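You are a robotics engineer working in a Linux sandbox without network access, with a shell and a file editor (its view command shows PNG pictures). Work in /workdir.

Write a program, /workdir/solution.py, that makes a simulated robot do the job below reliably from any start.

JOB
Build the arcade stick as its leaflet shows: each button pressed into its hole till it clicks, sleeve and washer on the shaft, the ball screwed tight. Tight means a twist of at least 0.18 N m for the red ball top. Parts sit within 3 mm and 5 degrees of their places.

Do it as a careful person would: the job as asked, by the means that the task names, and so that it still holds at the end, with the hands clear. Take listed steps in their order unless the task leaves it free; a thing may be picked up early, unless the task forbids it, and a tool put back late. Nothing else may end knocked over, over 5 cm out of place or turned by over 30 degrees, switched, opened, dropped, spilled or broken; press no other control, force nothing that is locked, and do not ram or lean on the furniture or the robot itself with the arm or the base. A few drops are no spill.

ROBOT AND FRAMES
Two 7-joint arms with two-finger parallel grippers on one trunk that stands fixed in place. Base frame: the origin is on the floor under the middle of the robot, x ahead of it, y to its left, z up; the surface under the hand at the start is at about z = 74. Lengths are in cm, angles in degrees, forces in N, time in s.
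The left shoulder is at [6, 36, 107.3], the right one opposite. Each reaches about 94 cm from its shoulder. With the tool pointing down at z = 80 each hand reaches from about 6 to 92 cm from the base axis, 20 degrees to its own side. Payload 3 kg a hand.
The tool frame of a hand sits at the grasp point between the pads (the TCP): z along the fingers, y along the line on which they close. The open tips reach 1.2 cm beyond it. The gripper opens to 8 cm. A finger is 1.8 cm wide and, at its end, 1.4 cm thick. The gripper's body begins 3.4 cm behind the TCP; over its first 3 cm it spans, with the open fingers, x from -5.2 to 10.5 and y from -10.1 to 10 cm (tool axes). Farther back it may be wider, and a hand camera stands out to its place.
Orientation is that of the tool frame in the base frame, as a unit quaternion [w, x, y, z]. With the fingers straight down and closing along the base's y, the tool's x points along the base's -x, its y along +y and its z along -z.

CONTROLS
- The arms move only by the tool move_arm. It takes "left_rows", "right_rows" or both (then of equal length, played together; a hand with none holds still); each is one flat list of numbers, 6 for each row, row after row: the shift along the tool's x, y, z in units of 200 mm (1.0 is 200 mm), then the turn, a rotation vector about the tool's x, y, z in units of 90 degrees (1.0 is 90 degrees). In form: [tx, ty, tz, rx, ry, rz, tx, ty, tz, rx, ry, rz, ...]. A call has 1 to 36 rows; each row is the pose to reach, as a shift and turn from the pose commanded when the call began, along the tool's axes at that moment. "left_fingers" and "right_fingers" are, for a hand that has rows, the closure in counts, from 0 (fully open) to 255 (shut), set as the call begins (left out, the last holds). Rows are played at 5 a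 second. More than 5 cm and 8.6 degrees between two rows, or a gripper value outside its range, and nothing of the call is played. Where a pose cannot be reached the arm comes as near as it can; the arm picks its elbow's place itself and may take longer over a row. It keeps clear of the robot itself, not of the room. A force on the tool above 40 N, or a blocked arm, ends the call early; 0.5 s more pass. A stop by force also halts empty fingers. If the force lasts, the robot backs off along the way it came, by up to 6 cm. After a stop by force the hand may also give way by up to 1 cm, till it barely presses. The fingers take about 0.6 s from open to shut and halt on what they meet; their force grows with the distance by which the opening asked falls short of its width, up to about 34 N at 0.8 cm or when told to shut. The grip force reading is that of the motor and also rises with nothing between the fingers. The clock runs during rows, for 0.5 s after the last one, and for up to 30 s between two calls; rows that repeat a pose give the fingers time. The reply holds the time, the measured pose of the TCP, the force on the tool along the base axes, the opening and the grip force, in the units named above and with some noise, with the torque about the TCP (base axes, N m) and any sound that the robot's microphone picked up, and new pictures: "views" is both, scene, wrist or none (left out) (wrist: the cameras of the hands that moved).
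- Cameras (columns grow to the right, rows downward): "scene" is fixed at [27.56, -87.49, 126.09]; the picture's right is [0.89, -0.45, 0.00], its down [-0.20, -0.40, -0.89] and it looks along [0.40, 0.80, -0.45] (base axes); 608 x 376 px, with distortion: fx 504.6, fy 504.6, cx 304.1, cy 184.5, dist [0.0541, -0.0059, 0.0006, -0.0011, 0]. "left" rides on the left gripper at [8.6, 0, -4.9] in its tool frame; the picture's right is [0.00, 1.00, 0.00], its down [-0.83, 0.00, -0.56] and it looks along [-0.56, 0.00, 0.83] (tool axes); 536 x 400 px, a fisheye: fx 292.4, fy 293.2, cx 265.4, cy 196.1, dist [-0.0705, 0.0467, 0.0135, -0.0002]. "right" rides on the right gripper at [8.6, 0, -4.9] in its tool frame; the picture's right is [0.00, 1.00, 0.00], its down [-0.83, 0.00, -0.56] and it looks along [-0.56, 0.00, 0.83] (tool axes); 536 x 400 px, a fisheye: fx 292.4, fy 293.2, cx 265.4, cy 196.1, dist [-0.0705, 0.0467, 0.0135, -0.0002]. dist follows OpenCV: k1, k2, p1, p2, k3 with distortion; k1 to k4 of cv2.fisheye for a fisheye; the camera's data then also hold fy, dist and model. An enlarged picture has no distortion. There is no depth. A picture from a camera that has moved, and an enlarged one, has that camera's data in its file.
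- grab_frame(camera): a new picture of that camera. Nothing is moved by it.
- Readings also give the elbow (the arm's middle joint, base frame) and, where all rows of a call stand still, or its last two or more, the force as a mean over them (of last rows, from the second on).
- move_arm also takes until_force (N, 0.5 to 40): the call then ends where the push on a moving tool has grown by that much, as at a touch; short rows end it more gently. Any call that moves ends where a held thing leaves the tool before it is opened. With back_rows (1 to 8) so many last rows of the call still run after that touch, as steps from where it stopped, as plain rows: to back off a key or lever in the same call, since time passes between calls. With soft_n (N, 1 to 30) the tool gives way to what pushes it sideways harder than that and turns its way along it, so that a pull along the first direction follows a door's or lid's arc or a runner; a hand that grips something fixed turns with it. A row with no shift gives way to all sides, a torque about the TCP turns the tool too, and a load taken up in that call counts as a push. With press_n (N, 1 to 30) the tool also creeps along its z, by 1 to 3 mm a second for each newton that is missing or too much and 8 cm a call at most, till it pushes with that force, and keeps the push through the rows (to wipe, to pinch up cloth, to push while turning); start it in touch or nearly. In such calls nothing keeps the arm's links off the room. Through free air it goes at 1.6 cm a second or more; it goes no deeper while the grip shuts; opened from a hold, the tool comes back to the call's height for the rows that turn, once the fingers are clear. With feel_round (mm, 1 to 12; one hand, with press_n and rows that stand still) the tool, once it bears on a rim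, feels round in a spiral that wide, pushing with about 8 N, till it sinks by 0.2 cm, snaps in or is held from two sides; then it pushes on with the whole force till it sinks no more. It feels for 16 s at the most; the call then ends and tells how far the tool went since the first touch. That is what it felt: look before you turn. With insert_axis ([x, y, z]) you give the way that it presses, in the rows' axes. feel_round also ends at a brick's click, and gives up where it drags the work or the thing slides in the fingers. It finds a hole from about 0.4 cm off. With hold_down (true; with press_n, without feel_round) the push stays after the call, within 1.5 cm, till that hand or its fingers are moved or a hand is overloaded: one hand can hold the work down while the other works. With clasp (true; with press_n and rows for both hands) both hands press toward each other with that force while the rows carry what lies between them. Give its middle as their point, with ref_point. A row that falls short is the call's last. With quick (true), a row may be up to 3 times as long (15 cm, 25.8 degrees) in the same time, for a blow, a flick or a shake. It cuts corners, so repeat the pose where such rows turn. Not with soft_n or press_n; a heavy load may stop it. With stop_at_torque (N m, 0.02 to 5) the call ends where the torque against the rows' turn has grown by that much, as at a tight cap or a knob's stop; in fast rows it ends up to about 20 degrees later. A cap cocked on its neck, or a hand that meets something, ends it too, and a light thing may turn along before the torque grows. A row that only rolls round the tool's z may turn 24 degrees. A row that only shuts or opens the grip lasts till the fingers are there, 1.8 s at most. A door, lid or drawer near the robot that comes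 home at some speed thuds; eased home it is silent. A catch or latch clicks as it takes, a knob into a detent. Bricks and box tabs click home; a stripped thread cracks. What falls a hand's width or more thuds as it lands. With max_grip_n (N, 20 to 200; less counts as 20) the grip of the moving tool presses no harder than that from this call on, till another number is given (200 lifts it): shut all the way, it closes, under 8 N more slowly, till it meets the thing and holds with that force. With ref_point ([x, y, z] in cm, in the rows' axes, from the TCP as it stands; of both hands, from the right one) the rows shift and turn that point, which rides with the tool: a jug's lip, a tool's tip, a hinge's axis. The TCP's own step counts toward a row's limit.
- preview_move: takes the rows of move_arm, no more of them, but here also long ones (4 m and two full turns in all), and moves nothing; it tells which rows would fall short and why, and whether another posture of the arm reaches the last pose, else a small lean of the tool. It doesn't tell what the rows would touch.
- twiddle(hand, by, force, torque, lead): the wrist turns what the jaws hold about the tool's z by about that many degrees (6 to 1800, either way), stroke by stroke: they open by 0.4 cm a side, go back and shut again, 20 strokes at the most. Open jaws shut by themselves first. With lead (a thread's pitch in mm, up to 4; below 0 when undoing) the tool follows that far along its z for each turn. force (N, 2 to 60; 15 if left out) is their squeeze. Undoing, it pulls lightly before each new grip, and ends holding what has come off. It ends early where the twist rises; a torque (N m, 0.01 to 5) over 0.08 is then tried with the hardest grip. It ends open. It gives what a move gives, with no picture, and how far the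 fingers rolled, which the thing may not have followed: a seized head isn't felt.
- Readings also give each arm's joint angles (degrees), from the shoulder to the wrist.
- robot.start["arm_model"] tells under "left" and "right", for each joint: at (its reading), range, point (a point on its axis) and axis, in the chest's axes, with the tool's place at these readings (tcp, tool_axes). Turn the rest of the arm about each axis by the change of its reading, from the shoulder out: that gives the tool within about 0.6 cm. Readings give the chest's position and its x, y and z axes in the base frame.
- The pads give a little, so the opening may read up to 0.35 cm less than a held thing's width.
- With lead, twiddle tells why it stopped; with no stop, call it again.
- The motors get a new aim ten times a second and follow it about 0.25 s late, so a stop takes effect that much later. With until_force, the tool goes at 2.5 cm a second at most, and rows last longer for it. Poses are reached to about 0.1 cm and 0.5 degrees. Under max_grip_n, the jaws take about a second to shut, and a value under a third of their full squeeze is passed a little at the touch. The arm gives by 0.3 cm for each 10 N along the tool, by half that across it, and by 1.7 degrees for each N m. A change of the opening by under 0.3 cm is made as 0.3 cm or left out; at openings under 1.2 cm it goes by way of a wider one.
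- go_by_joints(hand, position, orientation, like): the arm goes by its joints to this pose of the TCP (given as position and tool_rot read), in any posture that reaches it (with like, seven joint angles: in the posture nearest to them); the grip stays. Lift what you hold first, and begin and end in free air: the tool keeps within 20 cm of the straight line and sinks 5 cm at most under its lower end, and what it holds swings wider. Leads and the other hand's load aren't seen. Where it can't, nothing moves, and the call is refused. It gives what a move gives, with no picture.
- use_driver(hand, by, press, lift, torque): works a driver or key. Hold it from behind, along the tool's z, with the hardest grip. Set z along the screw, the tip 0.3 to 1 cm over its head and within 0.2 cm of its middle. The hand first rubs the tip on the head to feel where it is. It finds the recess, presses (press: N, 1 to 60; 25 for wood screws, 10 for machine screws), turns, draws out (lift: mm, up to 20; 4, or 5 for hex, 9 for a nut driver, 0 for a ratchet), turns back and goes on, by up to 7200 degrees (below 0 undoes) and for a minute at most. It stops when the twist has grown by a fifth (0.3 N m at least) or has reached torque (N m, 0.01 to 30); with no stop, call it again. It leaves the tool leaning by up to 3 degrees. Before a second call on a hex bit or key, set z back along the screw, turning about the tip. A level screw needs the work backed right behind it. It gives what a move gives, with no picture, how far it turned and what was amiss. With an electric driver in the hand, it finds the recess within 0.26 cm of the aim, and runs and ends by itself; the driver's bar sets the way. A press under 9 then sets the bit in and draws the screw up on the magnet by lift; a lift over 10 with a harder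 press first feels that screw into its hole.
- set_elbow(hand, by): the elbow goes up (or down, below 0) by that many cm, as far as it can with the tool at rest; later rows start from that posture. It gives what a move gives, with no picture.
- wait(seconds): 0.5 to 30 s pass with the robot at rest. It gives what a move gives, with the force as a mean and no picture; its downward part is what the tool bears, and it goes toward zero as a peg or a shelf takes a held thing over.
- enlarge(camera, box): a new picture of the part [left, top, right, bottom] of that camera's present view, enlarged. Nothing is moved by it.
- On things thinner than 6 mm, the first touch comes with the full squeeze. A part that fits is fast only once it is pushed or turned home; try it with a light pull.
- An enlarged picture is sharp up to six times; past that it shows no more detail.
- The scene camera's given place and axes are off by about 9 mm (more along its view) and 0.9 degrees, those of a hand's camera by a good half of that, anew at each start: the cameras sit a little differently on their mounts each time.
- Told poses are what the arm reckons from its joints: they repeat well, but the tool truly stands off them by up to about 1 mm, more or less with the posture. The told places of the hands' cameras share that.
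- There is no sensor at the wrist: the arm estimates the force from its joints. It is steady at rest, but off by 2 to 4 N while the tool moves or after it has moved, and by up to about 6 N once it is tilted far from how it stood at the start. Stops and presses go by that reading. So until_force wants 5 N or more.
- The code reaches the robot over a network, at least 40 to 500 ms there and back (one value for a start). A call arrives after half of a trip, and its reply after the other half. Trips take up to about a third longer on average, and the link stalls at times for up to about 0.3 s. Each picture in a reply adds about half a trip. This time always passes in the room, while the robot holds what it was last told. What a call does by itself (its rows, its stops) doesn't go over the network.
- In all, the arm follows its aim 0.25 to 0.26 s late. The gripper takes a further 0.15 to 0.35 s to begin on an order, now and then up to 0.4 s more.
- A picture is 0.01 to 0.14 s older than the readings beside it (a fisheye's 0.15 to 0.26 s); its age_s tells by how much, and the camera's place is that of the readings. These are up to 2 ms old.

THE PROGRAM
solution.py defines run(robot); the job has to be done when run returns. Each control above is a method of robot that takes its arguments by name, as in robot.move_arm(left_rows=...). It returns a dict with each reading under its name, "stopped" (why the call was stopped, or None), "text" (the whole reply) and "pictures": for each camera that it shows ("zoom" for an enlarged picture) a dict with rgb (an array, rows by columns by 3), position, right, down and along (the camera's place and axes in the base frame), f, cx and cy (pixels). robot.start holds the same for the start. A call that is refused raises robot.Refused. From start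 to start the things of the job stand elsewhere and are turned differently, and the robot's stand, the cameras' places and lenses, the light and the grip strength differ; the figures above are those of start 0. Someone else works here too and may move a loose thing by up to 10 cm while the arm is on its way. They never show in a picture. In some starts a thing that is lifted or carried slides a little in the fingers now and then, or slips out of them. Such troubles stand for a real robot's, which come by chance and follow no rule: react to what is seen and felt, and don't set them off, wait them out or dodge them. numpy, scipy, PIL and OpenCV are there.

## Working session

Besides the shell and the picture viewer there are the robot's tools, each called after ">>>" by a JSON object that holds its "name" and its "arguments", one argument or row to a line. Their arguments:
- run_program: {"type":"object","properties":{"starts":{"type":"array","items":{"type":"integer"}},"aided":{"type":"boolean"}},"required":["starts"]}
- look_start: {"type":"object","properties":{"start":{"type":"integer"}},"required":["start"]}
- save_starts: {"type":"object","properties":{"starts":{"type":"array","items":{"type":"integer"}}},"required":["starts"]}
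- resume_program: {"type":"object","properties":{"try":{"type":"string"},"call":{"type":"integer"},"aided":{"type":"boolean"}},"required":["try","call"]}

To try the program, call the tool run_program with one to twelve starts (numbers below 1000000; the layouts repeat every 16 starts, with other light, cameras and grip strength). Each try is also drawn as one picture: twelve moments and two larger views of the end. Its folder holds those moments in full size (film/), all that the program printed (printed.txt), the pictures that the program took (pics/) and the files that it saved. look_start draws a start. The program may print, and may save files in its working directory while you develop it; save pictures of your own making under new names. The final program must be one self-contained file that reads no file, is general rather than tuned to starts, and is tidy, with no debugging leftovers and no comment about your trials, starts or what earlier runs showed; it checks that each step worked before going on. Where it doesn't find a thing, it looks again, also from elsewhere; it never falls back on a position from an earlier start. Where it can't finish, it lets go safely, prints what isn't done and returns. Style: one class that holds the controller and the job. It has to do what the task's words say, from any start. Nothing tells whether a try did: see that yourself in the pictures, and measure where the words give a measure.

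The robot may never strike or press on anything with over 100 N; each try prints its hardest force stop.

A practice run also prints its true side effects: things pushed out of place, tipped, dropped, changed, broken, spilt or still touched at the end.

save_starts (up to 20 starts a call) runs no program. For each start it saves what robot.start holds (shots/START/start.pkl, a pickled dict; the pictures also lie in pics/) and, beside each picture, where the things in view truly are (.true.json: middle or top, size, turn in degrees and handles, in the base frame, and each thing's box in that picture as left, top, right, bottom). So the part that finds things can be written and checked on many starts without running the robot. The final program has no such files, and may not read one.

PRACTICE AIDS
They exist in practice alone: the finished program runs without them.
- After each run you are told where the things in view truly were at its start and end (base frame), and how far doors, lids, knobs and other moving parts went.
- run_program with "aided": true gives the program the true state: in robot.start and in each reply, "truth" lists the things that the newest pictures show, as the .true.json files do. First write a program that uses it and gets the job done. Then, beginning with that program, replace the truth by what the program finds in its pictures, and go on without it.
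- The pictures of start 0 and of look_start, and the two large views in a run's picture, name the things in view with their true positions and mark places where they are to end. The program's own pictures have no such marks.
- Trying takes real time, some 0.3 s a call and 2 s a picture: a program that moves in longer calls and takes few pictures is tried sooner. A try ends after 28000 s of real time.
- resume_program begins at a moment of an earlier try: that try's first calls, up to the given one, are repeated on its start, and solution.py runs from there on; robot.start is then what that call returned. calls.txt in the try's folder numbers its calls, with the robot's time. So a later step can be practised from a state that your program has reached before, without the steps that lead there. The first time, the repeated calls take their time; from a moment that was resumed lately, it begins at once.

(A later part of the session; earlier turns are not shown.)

View /workdir/pics/m0.png

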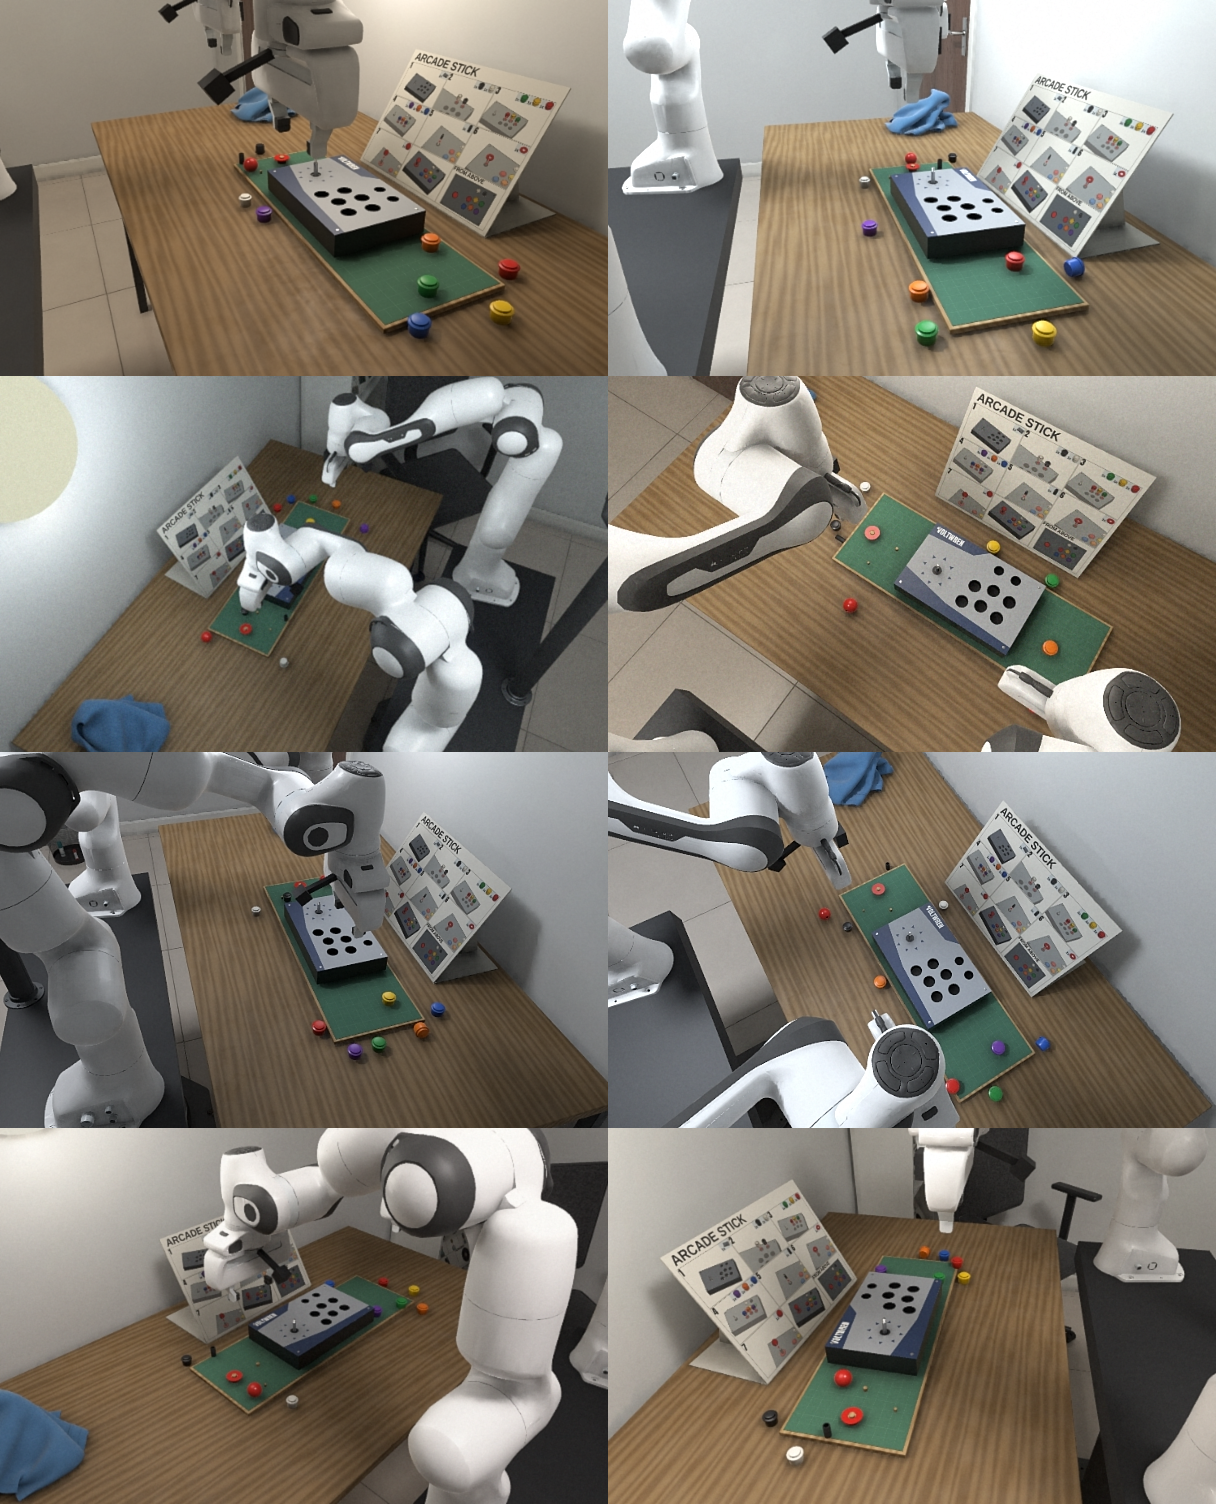

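View /workdir/pics/m1.png

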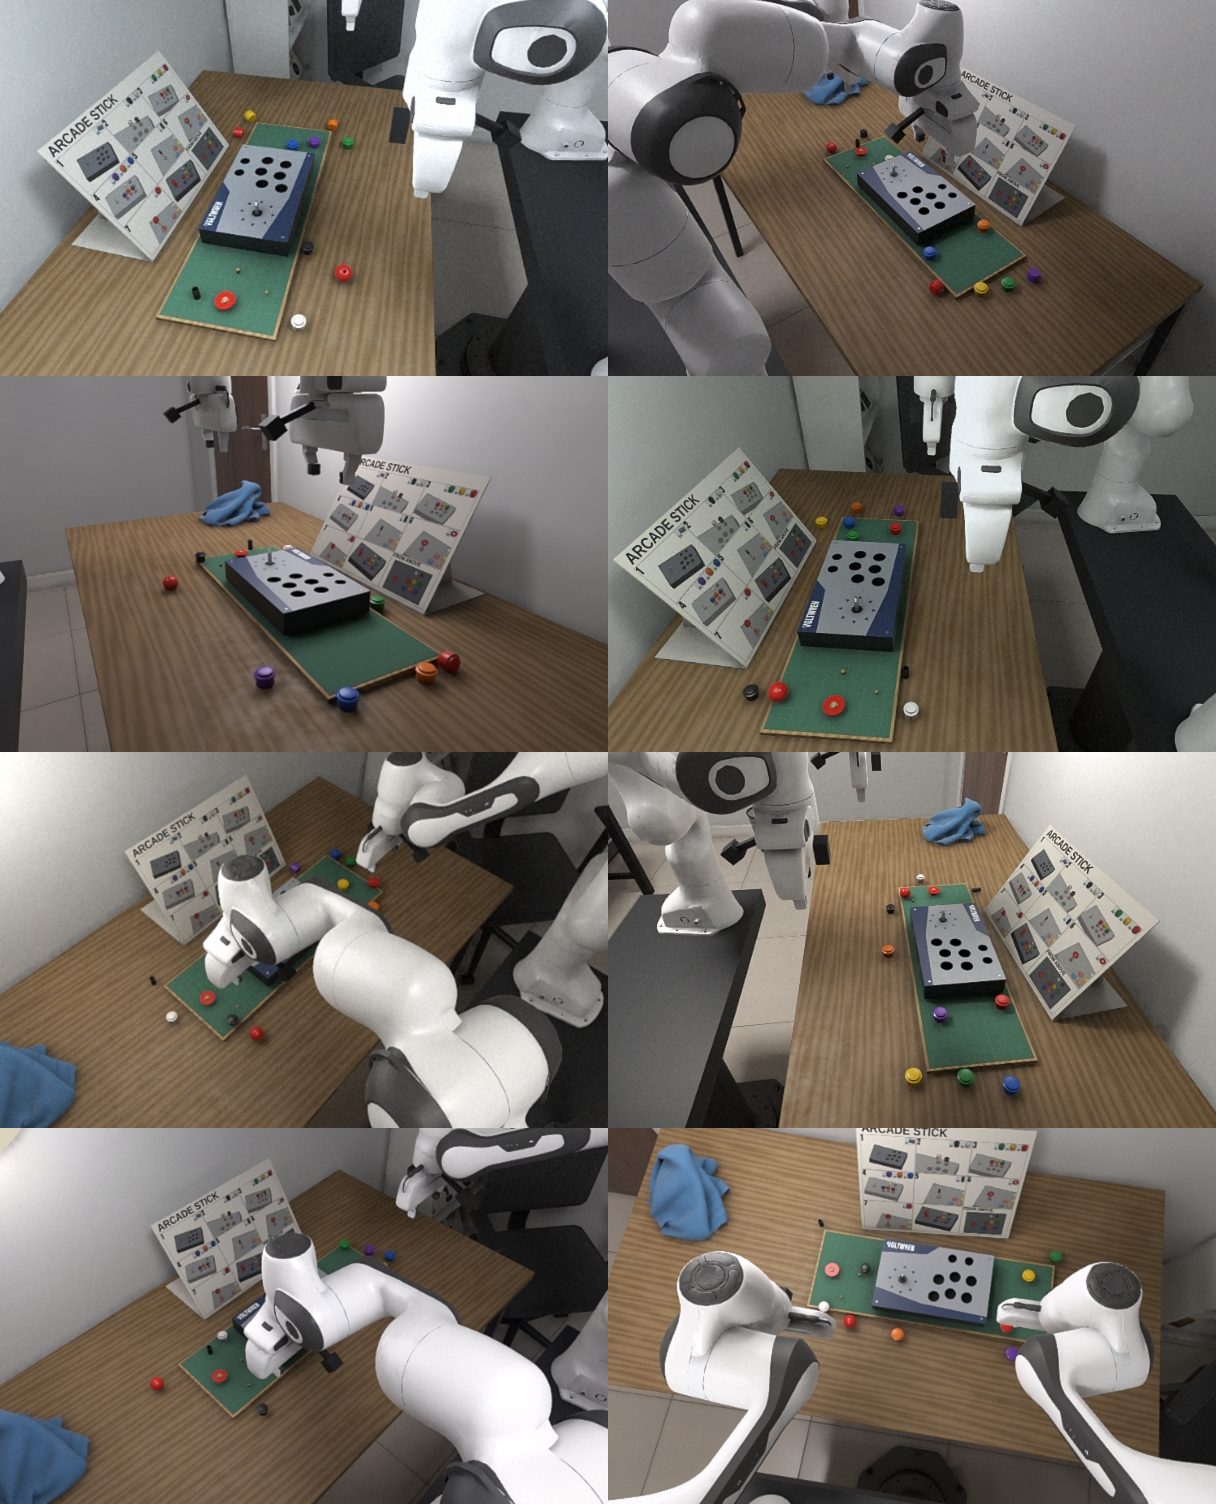

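```bash
cd /workdir; python3 -c "
import json,pickle
for s in range(16):
    T={}
    for c in ['scene','left','right']:
        for t in json.load(open(f'shots/{s}/pics/000_{c}.true.json'))['things']:
            T.setdefault(t['name'],t)
    d=pickle.load(open(f'shots/{s}/start.pkl','rb'))
    print('==',s,d['left_position'],d['left_tool_rot'],d['right_position'],d['right_tool_rot'],d['chest position'],d['chest axes'][0])
    for n,t in sorted(T.items()):
        print('   %-22s'%n,t['centre'],t['size'],'yaw',t['yaw'],'tilt',t['tilt'],t['foot_top_z'],{k:v for k,v in t.items() if k not in('name','centre','size','yaw','tilt','foot_top_z','box')} or '')
"
```

```text
== 0 [56.76, 14.97, 105.64] [0.0, 0.0, 1.0, 0.0] [50.07, -36.81, 104.56] [-0.001, -0.001, 1.0, 0.0] [-0.02, 0.01, 107.3] [1.0, 0.0004, 0.0]
   arcade stick board     [72.0, -9.0, 75.4] [66.0, 23.0, 2.9] yaw -90.0 tilt 0 [74.0, 76.9] 
   arcade stick case      [72.0, -9.0, 79.5] [30.0, 19.0, 8.7] yaw -90.0 tilt 0 [75.2, 83.9] 
   black arcade button    [69.9, 29.6, 75.3] [2.7, 2.7, 2.6] yaw -160.0 tilt 180 [74.0, 76.6] 
   blue arcade button     [65.3, -43.7, 75.3] [3.3, 3.3, 2.6] yaw -11.0 tilt 0 [74.0, 76.6] 
   green arcade button    [71.0, -38.3, 76.5] [3.3, 3.3, 2.6] yaw -115.0 tilt 0 [75.2, 77.8] 
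   orange arcade button   [79.3, -28.6, 76.5] [3.3, 3.3, 2.6] yaw 168.0 tilt 0 [75.2, 77.8] 
   purple arcade button   [57.7, -3.6, 75.3] [3.3, 3.3, 2.6] yaw 56.0 tilt 0 [74.0, 76.6] 
   red arcade button      [86.8, -39.3, 75.3] [3.3, 3.3, 2.6] yaw 64.0 tilt 0 [74.0, 76.6] 
   red ball top           [62.9, 17.7, 76.9] [3.5, 3.5, 3.3] yaw 47.0 tilt 0 [75.2, 78.5] 
   red dust washer        [71.5, 19.0, 76.5] [3.8, 3.8, 0.2] yaw -90.0 tilt 0 [76.4, 76.6] 
   shaft sleeve           [62.5, 23.0, 76.6] [1.3, 1.3, 2.7] yaw -110.0 tilt 0 [75.2, 77.9] 
   white arcade button    [56.4, 3.8, 75.3] [2.7, 2.7, 2.6] yaw -155.0 tilt 0 [74.0, 76.6] 
   yellow arcade button   [77.7, -46.7, 75.3] [3.3, 3.3, 2.6] yaw 61.0 tilt 0 [74.0, 76.6] 
== 1 [65.33, 24.93, 106.24] [0.0, -0.001, 1.0, 0.0] [47.43, -21.99, 107.5] [0.0, 0.0, 1.0, 0.0] [-0.01, 0.01, 107.31] [1.0, 0.0004, 0.0]
   arcade stick board     [62.0, -4.0, 75.4] [66.0, 23.0, 2.9] yaw -90.0 tilt 0 [74.0, 76.9] 
   arcade stick case      [62.0, -4.0, 79.5] [30.0, 19.0, 8.7] yaw -90.0 tilt 0 [75.2, 83.9] 
   arcade stick leaflet   [88.0, -2.4, 87.3] [42.0, 19.3, 26.5] yaw -87.0 tilt 0 [74.0, 100.5] 
   black arcade button    [75.2, 30.8, 75.3] [2.7, 2.7, 2.6] yaw -26.0 tilt 0 [74.0, 76.6] 
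   blue arcade button     [76.7, -27.9, 75.6] [3.3, 3.3, 2.6] yaw -77.0 tilt 83 [73.1, 78.0] 
   green arcade button    [47.0, -36.9, 75.3] [3.3, 3.3, 2.6] yaw -1.0 tilt 0 [74.0, 76.6] 
   orange arcade button   [48.6, -27.3, 75.3] [3.3, 3.3, 2.6] yaw 99.0 tilt 0 [74.0, 76.6] 
   purple arcade button   [44.7, -4.3, 75.3] [3.3, 3.3, 2.6] yaw 98.0 tilt 0 [74.0, 76.6] 
   red arcade button      [66.7, -24.9, 76.5] [3.3, 3.3, 2.6] yaw -77.0 tilt 0 [75.2, 77.8] 
   red ball top           [63.2, 32.2, 75.7] [3.5, 3.5, 3.3] yaw -103.0 tilt 0 [74.0, 77.3] 
   red dust washer        [61.5, 24.0, 76.5] [3.8, 3.8, 0.2] yaw -90.0 tilt 0 [76.4, 76.6] 
   shaft sleeve           [69.0, 23.7, 76.6] [1.3, 1.3, 2.7] yaw 162.0 tilt 0 [75.2, 77.9] 
   white arcade button    [47.8, 19.4, 75.3] [2.7, 2.7, 2.6] yaw 51.0 tilt 0 [74.0, 76.6] 
   yellow arcade button   [63.1, -41.2, 75.3] [3.3, 3.3, 2.6] yaw -24.0 tilt 0 [74.0, 76.6] 
== 2 [57.05, 18.67, 103.82] [0.0, 0.0, 1.0, 0.0] [57.9, -31.73, 105.85] [0.0, 0.0, 1.0, 0.0] [-0.0, 0.0, 107.3] [1.0, 0.0004, 0.0]
   arcade stick board     [67.0, -9.0, 75.4] [66.0, 23.0, 2.9] yaw -90.0 tilt 0 [74.0, 76.9] 
   arcade stick case      [67.0, -9.0, 79.5] [30.0, 19.0, 8.7] yaw -90.0 tilt 0 [75.2, 83.9] 
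   black arcade button    [70.2, 13.3, 76.5] [2.7, 2.7, 2.6] yaw -117.0 tilt 0 [75.2, 77.8] 
   blue arcade button     [81.1, -40.9, 75.3] [3.3, 3.3, 2.6] yaw -164.0 tilt 0 [74.0, 76.6] 
   green arcade button    [73.3, -45.1, 75.3] [3.3, 3.3, 2.6] yaw -38.0 tilt 0 [74.0, 76.6] 
   orange arcade button   [63.8, -46.4, 75.3] [3.3, 3.3, 2.6] yaw -9.0 tilt 0 [74.0, 76.6] 
   purple arcade button   [48.9, -39.4, 75.3] [3.3, 3.3, 2.6] yaw 127.0 tilt 180 [74.0, 76.6] 
   red arcade button      [83.7, -34.3, 75.3] [3.3, 3.3, 2.6] yaw -89.0 tilt 0 [74.0, 76.6] 
   red ball top           [76.6, 26.8, 75.7] [3.5, 3.5, 3.3] yaw 121.0 tilt 0 [74.0, 77.3] 
   red dust washer        [66.5, 19.0, 76.5] [3.8, 3.8, 0.2] yaw -90.0 tilt 0 [76.4, 76.6] 
   shaft sleeve           [56.8, 9.6, 76.6] [1.3, 1.3, 2.7] yaw 95.0 tilt 0 [75.2, 77.9] 
   white arcade button    [50.1, 23.6, 75.3] [2.7, 2.7, 2.6] yaw -8.0 tilt 180 [74.0, 76.6] 
   yellow arcade button   [68.2, -31.9, 76.5] [3.3, 3.3, 2.6] yaw -39.0 tilt 0 [75.2, 77.8] 
== 3 [61.05, 34.23, 109.38] [0.001, 0.0, 1.0, 0.0] [52.16, -17.85, 106.58] [0.0, 0.0, 1.0, 0.0] [-0.0, 0.02, 107.3] [1.0, 0.0, 0.0]
   arcade stick board     [72.0, 6.0, 75.4] [66.0, 23.0, 2.9] yaw -90.0 tilt 0 [74.0, 76.9] 
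   arcade stick case      [72.0, 6.0, 79.5] [30.0, 19.0, 8.7] yaw -90.0 tilt 0 [75.2, 83.9] 
   black arcade button    [68.3, 43.4, 75.3] [2.7, 2.7, 2.6] yaw -143.0 tilt 0 [74.0, 76.6] 
   blue arcade button     [65.1, -30.2, 75.6] [3.3, 3.3, 2.6] yaw -3.0 tilt 83 [73.1, 78.0] 
   green arcade button    [85.4, -9.8, 75.3] [3.3, 3.3, 2.6] yaw -23.0 tilt 0 [74.0, 76.6] 
   orange arcade button   [70.3, -16.8, 76.5] [3.3, 3.3, 2.6] yaw -5.0 tilt 0 [75.2, 77.8] 
   purple arcade button   [58.9, -26.2, 75.3] [3.3, 3.3, 2.6] yaw 158.0 tilt 0 [74.0, 76.6] 
   red arcade button      [57.6, -19.9, 75.3] [3.3, 3.3, 2.6] yaw -46.0 tilt 0 [74.0, 76.6] 
   red ball top           [53.3, 27.5, 75.7] [3.5, 3.5, 3.3] yaw -91.0 tilt 103 [72.9, 78.5] 
   red dust washer        [71.5, 34.0, 76.5] [3.8, 3.8, 0.2] yaw -90.0 tilt 0 [76.4, 76.6] 
   shaft sleeve           [66.2, 40.4, 74.6] [1.3, 1.3, 2.7] yaw -180.0 tilt 90 [73.7, 75.5] 
   white arcade button    [81.6, 43.6, 75.3] [2.7, 2.7, 2.6] yaw -140.0 tilt 0 [74.0, 76.6] 
   yellow arcade button   [85.3, 6.5, 75.3] [3.3, 3.3, 2.6] yaw 102.0 tilt 0 [74.0, 76.6] 
== 4 [63.21, 16.95, 102.16] [0.001, 0.0, 1.0, 0.0] [52.59, -34.24, 108.32] [-0.001, 0.0, 1.0, 0.0] [0.0, -0.0, 107.31] [1.0, 0.0004, 0.0]
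   arcade stick board     [62.0, -4.0, 75.4] [66.0, 23.0, 2.9] yaw -90.0 tilt 0 [74.0, 76.9] 
   arcade stick case      [62.0, -4.0, 79.5] [30.0, 19.0, 8.7] yaw -90.0 tilt 0 [75.2, 83.9] 
   arcade stick leaflet   [91.3, -5.0, 87.3] [42.0, 19.3, 26.5] yaw -90.0 tilt 0 [74.0, 100.5] 
   black arcade button    [55.8, 18.9, 76.5] [2.7, 2.7, 2.6] yaw -150.0 tilt 0 [75.2, 77.8] 
   blue arcade button     [77.6, -35.2, 75.3] [3.3, 3.3, 2.6] yaw 98.0 tilt 0 [74.0, 76.6] 
   green arcade button    [59.7, -40.7, 75.3] [3.3, 3.3, 2.6] yaw 6.0 tilt 0 [74.0, 76.6] 
   orange arcade button   [70.7, -39.9, 75.6] [3.3, 3.3, 2.6] yaw 167.0 tilt 83 [73.1, 78.1] 
   purple arcade button   [53.9, -40.9, 75.3] [3.3, 3.3, 2.6] yaw 133.0 tilt 0 [74.0, 76.6] 
   red arcade button      [48.5, -32.2, 75.3] [3.3, 3.3, 2.6] yaw 16.0 tilt 0 [74.0, 76.6] 
   red ball top           [69.7, 23.9, 76.9] [3.5, 3.5, 3.3] yaw 60.0 tilt 0 [75.2, 78.5] 
   red dust washer        [61.5, 24.0, 76.5] [3.8, 3.8, 0.2] yaw -90.0 tilt 0 [76.4, 76.6] 
   shaft sleeve           [74.9, 9.1, 75.4] [1.3, 1.3, 2.7] yaw 30.0 tilt 0 [74.0, 76.7] 
   white arcade button    [45.2, 16.1, 75.3] [2.7, 2.7, 2.6] yaw 99.0 tilt 0 [74.0, 76.6] 
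   yellow arcade button   [67.3, -29.5, 76.5] [3.3, 3.3, 2.6] yaw -153.0 tilt 0 [75.2, 77.8] 
== 5 [58.66, 18.26, 107.42] [0.0, -0.001, 1.0, 0.0] [52.01, -27.71, 107.56] [0.0, 0.0, 1.0, 0.0] [0.01, -0.0, 107.3] [1.0, 0.0004, 0.0]
   arcade stick board     [72.0, -4.0, 75.4] [66.0, 23.0, 2.9] yaw -90.0 tilt 0 [74.0, 76.9] 
   arcade stick case      [72.0, -4.0, 79.5] [30.0, 19.0, 8.7] yaw -90.0 tilt 0 [75.2, 83.9] 
   black arcade button    [58.2, 18.0, 75.3] [2.7, 2.7, 2.6] yaw 5.0 tilt 0 [74.0, 76.6] 
   blue arcade button     [86.3, -36.0, 75.6] [3.3, 3.3, 2.6] yaw -81.0 tilt 83 [73.3, 77.8] 
   green arcade button    [69.1, -39.5, 75.3] [3.3, 3.3, 2.6] yaw 102.0 tilt 0 [74.0, 76.6] 
   orange arcade button   [58.4, -1.2, 75.3] [3.3, 3.3, 2.6] yaw -23.0 tilt 0 [74.0, 76.6] 
   purple arcade button   [75.6, -31.2, 76.5] [3.3, 3.3, 2.6] yaw 90.0 tilt 0 [75.2, 77.8] 
   red arcade button      [61.0, -32.9, 76.5] [3.3, 3.3, 2.6] yaw 87.0 tilt 0 [75.2, 77.8] 
   red ball top           [54.2, 25.0, 75.7] [3.5, 3.5, 3.3] yaw 5.0 tilt 103 [73.2, 78.2] 
   red dust washer        [71.5, 24.0, 76.5] [3.8, 3.8, 0.2] yaw -90.0 tilt 0 [76.4, 76.6] 
   shaft sleeve           [78.1, 30.3, 75.4] [1.3, 1.3, 2.7] yaw -165.0 tilt 0 [74.0, 76.7] 
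   white arcade button    [85.6, 10.0, 75.3] [2.7, 2.7, 2.6] yaw 167.0 tilt 0 [74.0, 76.6] 
   yellow arcade button   [55.9, -29.6, 75.3] [3.3, 3.3, 2.6] yaw -71.0 tilt 0 [74.0, 76.6] 
== 6 [60.63, 31.46, 103.12] [0.0, 0.0, 1.0, 0.0] [52.99, -13.38, 106.23] [0.0, 0.0, 1.0, 0.0] [0.01, 0.02, 107.3] [1.0, 0.0004, 0.0]
   arcade stick board     [67.0, 6.0, 75.4] [66.0, 23.0, 2.9] yaw -90.0 tilt 0 [74.0, 76.9] 
   arcade stick case      [67.0, 6.0, 79.5] [30.0, 19.0, 8.7] yaw -90.0 tilt 0 [75.2, 83.9] 
   arcade stick leaflet   [94.2, 8.9, 87.3] [42.0, 19.3, 26.5] yaw -88.0 tilt 0 [74.0, 100.5] 
   black arcade button    [81.0, 37.9, 75.3] [2.7, 2.7, 2.6] yaw 149.0 tilt 0 [74.0, 76.6] 
   blue arcade button     [80.1, -15.4, 75.3] [3.3, 3.3, 2.6] yaw -30.0 tilt 0 [74.0, 76.6] 
   green arcade button    [56.8, -21.3, 76.5] [3.3, 3.3, 2.6] yaw -173.0 tilt 0 [75.2, 77.8] 
   orange arcade button   [51.5, -24.6, 75.3] [3.3, 3.3, 2.6] yaw -70.0 tilt 0 [74.0, 76.6] 
   purple arcade button   [59.3, -12.6, 76.5] [3.3, 3.3, 2.6] yaw 83.0 tilt 0 [75.2, 77.8] 
   red arcade button      [69.0, -28.7, 75.3] [3.3, 3.3, 2.6] yaw -76.0 tilt 0 [74.0, 76.6] 
   red ball top           [59.0, 34.0, 76.9] [3.5, 3.5, 3.3] yaw -170.0 tilt 0 [75.2, 78.5] 
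   red dust washer        [66.5, 34.0, 76.5] [3.8, 3.8, 0.2] yaw -90.0 tilt 0 [76.4, 76.6] 
   shaft sleeve           [77.7, 31.9, 76.6] [1.3, 1.3, 2.7] yaw -123.0 tilt 0 [75.2, 77.9] 
   white arcade button    [51.0, 29.6, 75.3] [2.7, 2.7, 2.6] yaw 103.0 tilt 0 [74.0, 76.6] 
   yellow arcade button   [59.2, -31.5, 75.3] [3.3, 3.3, 2.6] yaw 58.0 tilt 0 [74.0, 76.6] 
== 7 [46.69, 21.7, 111.68] [0.001, 0.001, 1.0, 0.001] [57.7, -14.5, 111.19] [0.0, 0.0, 1.0, 0.0] [-0.0, 0.0, 107.31] [1.0, 0.0, 0.0]
   arcade stick board     [62.0, 6.0, 75.4] [66.0, 23.0, 2.9] yaw -90.0 tilt 0 [74.0, 76.9] 
   arcade stick case      [62.0, 6.0, 79.5] [30.0, 19.0, 8.7] yaw -90.0 tilt 0 [75.2, 83.9] 
   black arcade button    [76.2, 36.6, 75.3] [2.7, 2.7, 2.6] yaw 124.0 tilt 0 [74.0, 76.6] 
   blue arcade button     [55.4, -29.9, 75.3] [3.3, 3.3, 2.6] yaw 46.0 tilt 0 [74.0, 76.6] 
   green arcade button    [54.4, -15.1, 76.5] [3.3, 3.3, 2.6] yaw 55.0 tilt 0 [75.2, 77.8] 
   orange arcade button   [61.4, -30.4, 75.6] [3.3, 3.3, 2.6] yaw 145.0 tilt 83 [73.5, 77.7] 
   purple arcade button   [70.6, -15.9, 76.5] [3.3, 3.3, 2.6] yaw -14.0 tilt 0 [75.2, 77.8] 
   red arcade button      [50.9, -24.5, 76.5] [3.3, 3.3, 2.6] yaw 175.0 tilt 0 [75.2, 77.8] 
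   red ball top           [66.2, 25.7, 76.9] [3.5, 3.5, 3.3] yaw 100.0 tilt 0 [75.2, 78.5] 
   red dust washer        [61.5, 34.0, 76.5] [3.8, 3.8, 0.2] yaw -90.0 tilt 0 [76.4, 76.6] 
   shaft sleeve           [64.6, 38.0, 76.6] [1.3, 1.3, 2.7] yaw 11.0 tilt 0 [75.2, 77.9] 
   white arcade button    [68.3, 43.0, 75.3] [2.7, 2.7, 2.6] yaw -47.0 tilt 0 [74.0, 76.6] 
   yellow arcade button   [48.1, -18.6, 75.3] [3.3, 3.3, 2.6] yaw 147.0 tilt 0 [74.0, 76.6] 
== 8 [45.85, 25.87, 107.87] [0.0, 0.0, 1.0, 0.0] [62.13, -28.58, 107.7] [0.0, 0.001, 1.0, 0.0] [0.0, -0.01, 107.31] [1.0, 0.0004, 0.0]
   black arcade button    [64.0, 17.6, 75.3] [2.7, 2.7, 2.6] yaw -67.0 tilt 0 [74.0, 76.6] 
   blue arcade button     [74.8, -15.8, 76.5] [3.3, 3.3, 2.6] yaw -17.0 tilt 0 [75.2, 77.8] 
   green arcade button    [60.3, -21.7, 75.3] [3.3, 3.3, 2.6] yaw -113.0 tilt 0 [74.0, 76.6] 
   orange arcade button   [65.8, -29.7, 75.6] [3.3, 3.3, 2.6] yaw 172.0 tilt 83 [73.1, 78.0] 
   purple arcade button   [69.3, -18.6, 76.5] [3.3, 3.3, 2.6] yaw -180.0 tilt 0 [75.2, 77.8] 
   red arcade button      [91.8, -20.0, 75.6] [3.3, 3.3, 2.6] yaw 91.0 tilt 83 [73.5, 77.7] 
   red ball top           [55.5, 22.8, 75.7] [3.5, 3.5, 3.3] yaw 43.0 tilt 154 [73.2, 78.2] 
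   red dust washer        [76.5, 34.0, 76.5] [3.8, 3.8, 0.2] yaw -90.0 tilt 0 [76.4, 76.6] 
   shaft sleeve           [82.4, 33.6, 76.6] [1.3, 1.3, 2.7] yaw -96.0 tilt 0 [75.2, 77.9] 
   white arcade button    [62.1, 35.1, 75.3] [2.7, 2.7, 2.6] yaw -16.0 tilt 0 [74.0, 76.6] 
   yellow arcade button   [91.1, -29.0, 75.6] [3.3, 3.3, 2.6] yaw 43.0 tilt 83 [73.1, 78.0] 
== 9 [59.47, 21.24, 104.14] [-0.001, -0.001, 1.0, 0.0] [55.57, -26.14, 111.52] [-0.001, 0.0, 1.0, 0.0] [0.01, -0.01, 107.31] [1.0, 0.0004, 0.0]
   arcade stick board     [67.0, -4.0, 75.4] [66.0, 23.0, 2.9] yaw -90.0 tilt 0 [74.0, 76.9] 
   arcade stick case      [67.0, -4.0, 79.5] [30.0, 19.0, 8.7] yaw -90.0 tilt 0 [75.2, 83.9] 
   black arcade button    [73.2, 33.5, 75.3] [2.7, 2.7, 2.6] yaw 39.0 tilt 180 [74.0, 76.6] 
   blue arcade button     [58.0, -23.4, 76.5] [3.3, 3.3, 2.6] yaw -17.0 tilt 0 [75.2, 77.8] 
   green arcade button    [67.9, -41.2, 75.3] [3.3, 3.3, 2.6] yaw 134.0 tilt 0 [74.0, 76.6] 
   orange arcade button   [75.5, -23.8, 76.5] [3.3, 3.3, 2.6] yaw 109.0 tilt 0 [75.2, 77.8] 
   purple arcade button   [74.9, -42.7, 75.3] [3.3, 3.3, 2.6] yaw 50.0 tilt 180 [74.0, 76.6] 
   red arcade button      [53.3, -32.2, 75.6] [3.3, 3.3, 2.6] yaw 97.0 tilt 83 [73.5, 77.7] 
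   red ball top           [60.3, 32.1, 75.7] [3.5, 3.5, 3.3] yaw 146.0 tilt 0 [74.0, 77.3] 
   red dust washer        [66.5, 24.0, 76.5] [3.8, 3.8, 0.2] yaw -90.0 tilt 0 [76.4, 76.6] 
   shaft sleeve           [67.8, 28.3, 76.6] [1.3, 1.3, 2.7] yaw -120.0 tilt 0 [75.2, 77.9] 
   white arcade button    [71.3, 15.0, 76.5] [2.7, 2.7, 2.6] yaw -39.0 tilt 0 [75.2, 77.8] 
   yellow arcade button   [61.6, -38.6, 75.3] [3.3, 3.3, 2.6] yaw 58.0 tilt 0 [74.0, 76.6] 
== 10 [61.11, 17.06, 105.03] [0.0, 0.0, 1.0, 0.0] [63.23, -29.13, 105.11] [0.0, 0.0, 1.0, 0.0] [-0.0, -0.01, 107.31] [1.0, 0.0, 0.0]
   arcade stick board     [67.0, -9.0, 75.4] [66.0, 23.0, 2.9] yaw -90.0 tilt 0 [74.0, 76.9] 
   arcade stick case      [67.0, -9.0, 79.5] [30.0, 19.0, 8.7] yaw -90.0 tilt 0 [75.2, 83.9] 
   arcade stick leaflet   [95.2, -7.0, 87.3] [42.0, 19.3, 26.5] yaw -87.0 tilt 0 [74.0, 100.5] 
   black arcade button    [56.2, 21.3, 76.5] [2.7, 2.7, 2.6] yaw -9.0 tilt 0 [75.2, 77.8] 
   blue arcade button     [57.8, -43.5, 75.3] [3.3, 3.3, 2.6] yaw -145.0 tilt 0 [74.0, 76.6] 
   green arcade button    [80.6, -21.3, 75.3] [3.3, 3.3, 2.6] yaw 74.0 tilt 0 [74.0, 76.6] 
   orange arcade button   [71.9, -44.4, 75.3] [3.3, 3.3, 2.6] yaw 84.0 tilt 0 [74.0, 76.6] 
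   purple arcade button   [49.7, -32.9, 75.3] [3.3, 3.3, 2.6] yaw -104.0 tilt 0 [74.0, 76.6] 
   red arcade button      [77.0, -44.2, 75.6] [3.3, 3.3, 2.6] yaw 148.0 tilt 83 [73.5, 77.7] 
   red ball top           [45.7, 9.7, 75.7] [3.5, 3.5, 3.3] yaw -99.0 tilt 80 [73.3, 78.1] 
   red dust washer        [66.5, 19.0, 76.5] [3.8, 3.8, 0.2] yaw -90.0 tilt 0 [76.4, 76.6] 
   shaft sleeve           [71.2, 23.9, 76.6] [1.3, 1.3, 2.7] yaw -154.0 tilt 0 [75.2, 77.9] 
   white arcade button    [80.0, 17.7, 75.3] [2.7, 2.7, 2.6] yaw 7.0 tilt 0 [74.0, 76.6] 
   yellow arcade button   [80.3, -3.2, 75.3] [3.3, 3.3, 2.6] yaw -156.0 tilt 0 [74.0, 76.6] 
== 11 [49.3, 25.94, 108.68] [0.0, -0.001, 1.0, 0.0] [57.22, -19.56, 103.13] [-0.001, 0.0, 1.0, -0.001] [0.0, -0.01, 107.32] [1.0, 0.0004, 0.0]
   arcade stick board     [72.0, 6.0, 75.4] [66.0, 23.0, 2.9] yaw -90.0 tilt 0 [74.0, 76.9] 
   arcade stick case      [72.0, 6.0, 79.5] [30.0, 19.0, 8.7] yaw -90.0 tilt 0 [75.2, 83.9] 
   black arcade button    [87.5, 31.9, 75.3] [2.7, 2.7, 2.6] yaw 132.0 tilt 0 [74.0, 76.6] 
   blue arcade button     [80.2, -22.2, 76.5] [3.3, 3.3, 2.6] yaw 140.0 tilt 0 [75.2, 77.8] 
   green arcade button    [77.8, -15.7, 76.5] [3.3, 3.3, 2.6] yaw 159.0 tilt 0 [75.2, 77.8] 
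   orange arcade button   [79.9, -32.0, 75.3] [3.3, 3.3, 2.6] yaw 159.0 tilt 0 [74.0, 76.6] 
   purple arcade button   [66.9, -31.5, 75.3] [3.3, 3.3, 2.6] yaw -178.0 tilt 0 [74.0, 76.6] 
   red arcade button      [66.7, -20.4, 76.5] [3.3, 3.3, 2.6] yaw -143.0 tilt 0 [75.2, 77.8] 
   red ball top           [82.1, 32.3, 76.9] [3.5, 3.5, 3.3] yaw 79.0 tilt 0 [75.2, 78.5] 
   red dust washer        [71.5, 34.0, 76.5] [3.8, 3.8, 0.2] yaw -90.0 tilt 0 [76.4, 76.6] 
   shaft sleeve           [59.5, 25.4, 75.4] [1.3, 1.3, 2.7] yaw -87.0 tilt 0 [74.0, 76.7] 
   white arcade button    [57.8, 33.3, 75.3] [2.7, 2.7, 2.6] yaw -96.0 tilt 0 [74.0, 76.6] 
   yellow arcade button   [88.5, -23.3, 75.3] [3.3, 3.3, 2.6] yaw 14.0 tilt 0 [74.0, 76.6] 
== 12 [51.3, 25.09, 104.24] [0.0, 0.0, 1.0, 0.0] [51.69, -20.64, 100.97] [0.0, 0.0, 1.0, 0.0] [-0.01, 0.01, 107.3] [1.0, 0.0004, 0.0]
   arcade stick board     [67.0, 1.0, 75.4] [66.0, 23.0, 2.9] yaw -90.0 tilt 0 [74.0, 76.9] 
   arcade stick case      [67.0, 1.0, 79.5] [30.0, 19.0, 8.7] yaw -90.0 tilt 0 [75.2, 83.9] 
   black arcade button    [57.2, 29.0, 76.5] [2.7, 2.7, 2.6] yaw -59.0 tilt 0 [75.2, 77.8] 
   blue arcade button     [76.1, -33.7, 75.7] [3.3, 3.3, 2.6] yaw 119.0 tilt 20 [73.7, 77.6] 
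   green arcade button    [70.5, -34.6, 75.3] [3.3, 3.3, 2.6] yaw -74.0 tilt 0 [74.0, 76.6] 
   orange arcade button   [54.0, -24.5, 75.3] [3.3, 3.3, 2.6] yaw -57.0 tilt 0 [74.0, 76.6] 
   purple arcade button   [81.5, -20.4, 75.6] [3.3, 3.3, 2.6] yaw -118.0 tilt 83 [73.5, 77.7] 
   red arcade button      [59.2, -31.5, 76.5] [3.3, 3.3, 2.6] yaw 104.0 tilt 0 [75.2, 77.8] 
   red ball top           [50.6, 27.3, 75.7] [3.5, 3.5, 3.3] yaw 23.0 tilt 0 [74.0, 77.3] 
   red dust washer        [66.5, 29.0, 76.5] [3.8, 3.8, 0.2] yaw -90.0 tilt 0 [76.4, 76.6] 
   shaft sleeve           [81.4, 34.8, 75.4] [1.3, 1.3, 2.7] yaw 80.0 tilt 0 [74.0, 76.7] 
   white arcade button    [69.4, 38.3, 75.3] [2.7, 2.7, 2.6] yaw 174.0 tilt 0 [74.0, 76.6] 
   yellow arcade button   [65.5, -24.5, 76.5] [3.3, 3.3, 2.6] yaw -95.0 tilt 0 [75.2, 77.8] 
== 13 [51.35, 35.2, 110.75] [0.0, 0.0, 1.0, 0.0] [40.76, -4.97, 109.79] [0.0, 0.0, 1.0, 0.0] [-0.01, -0.0, 107.31] [1.0, 0.0, 0.0]
   black arcade button    [57.2, 32.3, 75.3] [2.7, 2.7, 2.6] yaw -83.0 tilt 0 [74.0, 76.6] 
   blue arcade button     [76.2, -26.8, 75.3] [3.3, 3.3, 2.6] yaw 67.0 tilt 0 [74.0, 76.6] 
   green arcade button    [67.8, -24.3, 75.3] [3.3, 3.3, 2.6] yaw 63.0 tilt 0 [74.0, 76.6] 
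   orange arcade button   [55.2, 13.6, 75.3] [3.3, 3.3, 2.6] yaw 43.0 tilt 0 [74.0, 76.6] 
   purple arcade button   [65.3, -9.6, 76.5] [3.3, 3.3, 2.6] yaw -144.0 tilt 0 [75.2, 77.8] 
   red arcade button      [80.0, -7.6, 76.5] [3.3, 3.3, 2.6] yaw -133.0 tilt 0 [75.2, 77.8] 
   red ball top           [62.3, 38.0, 76.9] [3.5, 3.5, 3.3] yaw 37.0 tilt 0 [75.2, 78.5] 
   red dust washer        [71.5, 39.0, 76.5] [3.8, 3.8, 0.2] yaw -90.0 tilt 0 [76.4, 76.6] 
   shaft sleeve           [86.0, 40.4, 74.6] [1.3, 1.3, 2.7] yaw -83.0 tilt 90 [73.7, 75.5] 
   white arcade button    [68.4, 47.9, 75.3] [2.7, 2.7, 2.6] yaw 103.0 tilt 0 [74.0, 76.6] 
   yellow arcade button   [57.7, -23.0, 75.3] [3.3, 3.3, 2.6] yaw 122.0 tilt 0 [74.0, 76.6] 
== 14 [45.61, 25.11, 107.42] [0.0, 0.0, 1.0, 0.0] [53.91, -26.85, 109.16] [0.0, 0.0, 1.0, 0.0] [0.0, 0.01, 107.3] [1.0, 0.0, 0.0]
   black arcade button    [56.8, 27.5, 75.3] [2.7, 2.7, 2.6] yaw 95.0 tilt 0 [74.0, 76.6] 
   blue arcade button     [68.1, -36.7, 75.3] [3.3, 3.3, 2.6] yaw -68.0 tilt 0 [74.0, 76.6] 
   green arcade button    [81.0, -29.9, 76.5] [3.3, 3.3, 2.6] yaw -54.0 tilt 0 [75.2, 77.8] 
   orange arcade button   [64.5, -21.5, 76.5] [3.3, 3.3, 2.6] yaw 20.0 tilt 0 [75.2, 77.8] 
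   purple arcade button   [74.5, -34.5, 75.3] [3.3, 3.3, 2.6] yaw 124.0 tilt 0 [74.0, 76.6] 
   red arcade button      [58.4, -27.0, 75.6] [3.3, 3.3, 2.6] yaw -96.0 tilt 83 [73.1, 78.0] 
   red ball top           [81.9, 41.3, 75.7] [3.5, 3.5, 3.3] yaw -23.0 tilt 80 [73.0, 78.5] 
   red dust washer        [71.5, 29.0, 76.5] [3.8, 3.8, 0.2] yaw -90.0 tilt 0 [76.4, 76.6] 
   shaft sleeve           [79.9, 25.6, 76.6] [1.3, 1.3, 2.7] yaw -173.0 tilt 0 [75.2, 77.9] 
   white arcade button    [80.9, 20.3, 76.5] [2.7, 2.7, 2.6] yaw -2.0 tilt 0 [75.2, 77.8] 
   yellow arcade button   [66.0, -30.1, 76.5] [3.3, 3.3, 2.6] yaw -163.0 tilt 0 [75.2, 77.8] 
== 15 [49.13, 32.16, 109.66] [0.0, 0.0, 1.0, 0.0] [58.39, -16.41, 103.28] [0.0, 0.0, 1.0, -0.001] [-0.01, -0.0, 107.3] [1.0, 0.0004, 0.0]
   arcade stick board     [72.0, 6.0, 75.4] [66.0, 23.0, 2.9] yaw -90.0 tilt 0 [74.0, 76.9] 
   arcade stick case      [72.0, 6.0, 79.5] [30.0, 19.0, 8.7] yaw -90.0 tilt 0 [75.2, 83.9] 
   black arcade button    [73.4, 25.0, 76.5] [2.7, 2.7, 2.6] yaw 28.0 tilt 0 [75.2, 77.8] 
   blue arcade button     [65.3, -28.6, 75.3] [3.3, 3.3, 2.6] yaw -147.0 tilt 0 [74.0, 76.6] 
   green arcade button    [86.0, -26.8, 75.3] [3.3, 3.3, 2.6] yaw 106.0 tilt 0 [74.0, 76.6] 
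   orange arcade button   [56.8, 13.3, 75.3] [3.3, 3.3, 2.6] yaw 104.0 tilt 0 [74.0, 76.6] 
   purple arcade button   [56.7, -17.6, 75.3] [3.3, 3.3, 2.6] yaw -23.0 tilt 0 [74.0, 76.6] 
   red arcade button      [63.5, -15.1, 76.5] [3.3, 3.3, 2.6] yaw -122.0 tilt 0 [75.2, 77.8] 
   red ball top           [58.2, 26.5, 75.7] [3.5, 3.5, 3.3] yaw -26.0 tilt 0 [74.0, 77.3] 
   red dust washer        [71.5, 34.0, 76.5] [3.8, 3.8, 0.2] yaw -90.0 tilt 0 [76.4, 76.6] 
   shaft sleeve           [85.0, 40.2, 75.4] [1.3, 1.3, 2.7] yaw -47.0 tilt 0 [74.0, 76.7] 
   white arcade button    [60.8, 33.9, 76.5] [2.7, 2.7, 2.6] yaw 153.0 tilt 0 [75.2, 77.8] 
   yellow arcade button   [78.6, -19.5, 76.5] [3.3, 3.3, 2.6] yaw 28.0 tilt 0 [75.2, 77.8] 
```

>>> {"name": "look_start", "arguments": {
  "start": 3
}}

```text
t: 0.0
left_position: [61.05, 34.23, 109.38]
left_tool_rot: [0.001, 0.0, 1.0, 0.0]
left_contact_force: [0.0, 0.0, 0.0]
left_torque: [0.0, 0.0, 0.0]
left_width: 8.0
left_finger_force: 0.1
left_joint angles: [2.0, -0.5, -0.1, 115.7, 0.0, 64.7, 1.8]
left_elbow: [13.99, 35.69, 139.01]
right_position: [52.16, -17.85, 106.58]
right_tool_rot: [0.0, 0.0, 1.0, 0.0]
right_contact_force: [0.0, 0.0, 0.0]
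right_torque: [0.0, 0.0, 0.0]
right_width: 8.0
right_finger_force: 0.1
right_joint angles: [15.4, -8.4, 5.9, 129.0, 1.0, 59.4, 20.7]
right_elbow: [9.11, -34.3, 139.81]
chest position: [-0.0, 0.02, 107.3]
chest axes: [[1.0, 0.0, 0.0], [0.0, 1.0, 0.0], [0.0, 0.0, 1.0]]
pictures: runs/002_start3/pics/000_scene.png, runs/002_start3/pics/000_right.png, runs/002_start3/pics/000_left.png
```

View /workdir/runs/002_start3/pics/000_scene.png

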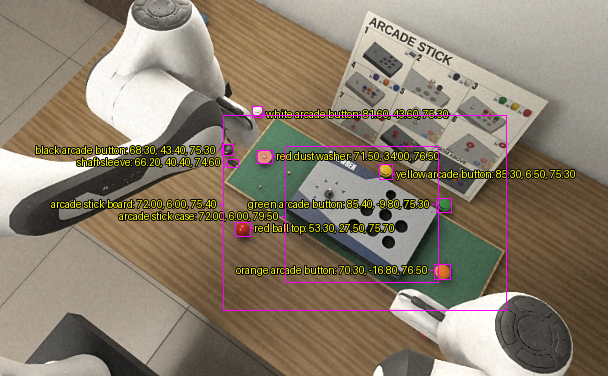

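```bash
cd /workdir; python3 -c "
from PIL import Image
for g in range(2):
    W=Image.new('RGB',(536*4,400*4))
    for i in range(8):
        W.paste(Image.open(f'shots/{g*8+i}/pics/000_right.png'),((i%2)*2*536,(i//2)*400))
        W.paste(Image.open(f'shots/{g*8+i}/pics/000_left.png'),((i%2)*2*536+536,(i//2)*400))
    W.save(f'pics/m{g}.png')
"
```

```text
(no output)
```

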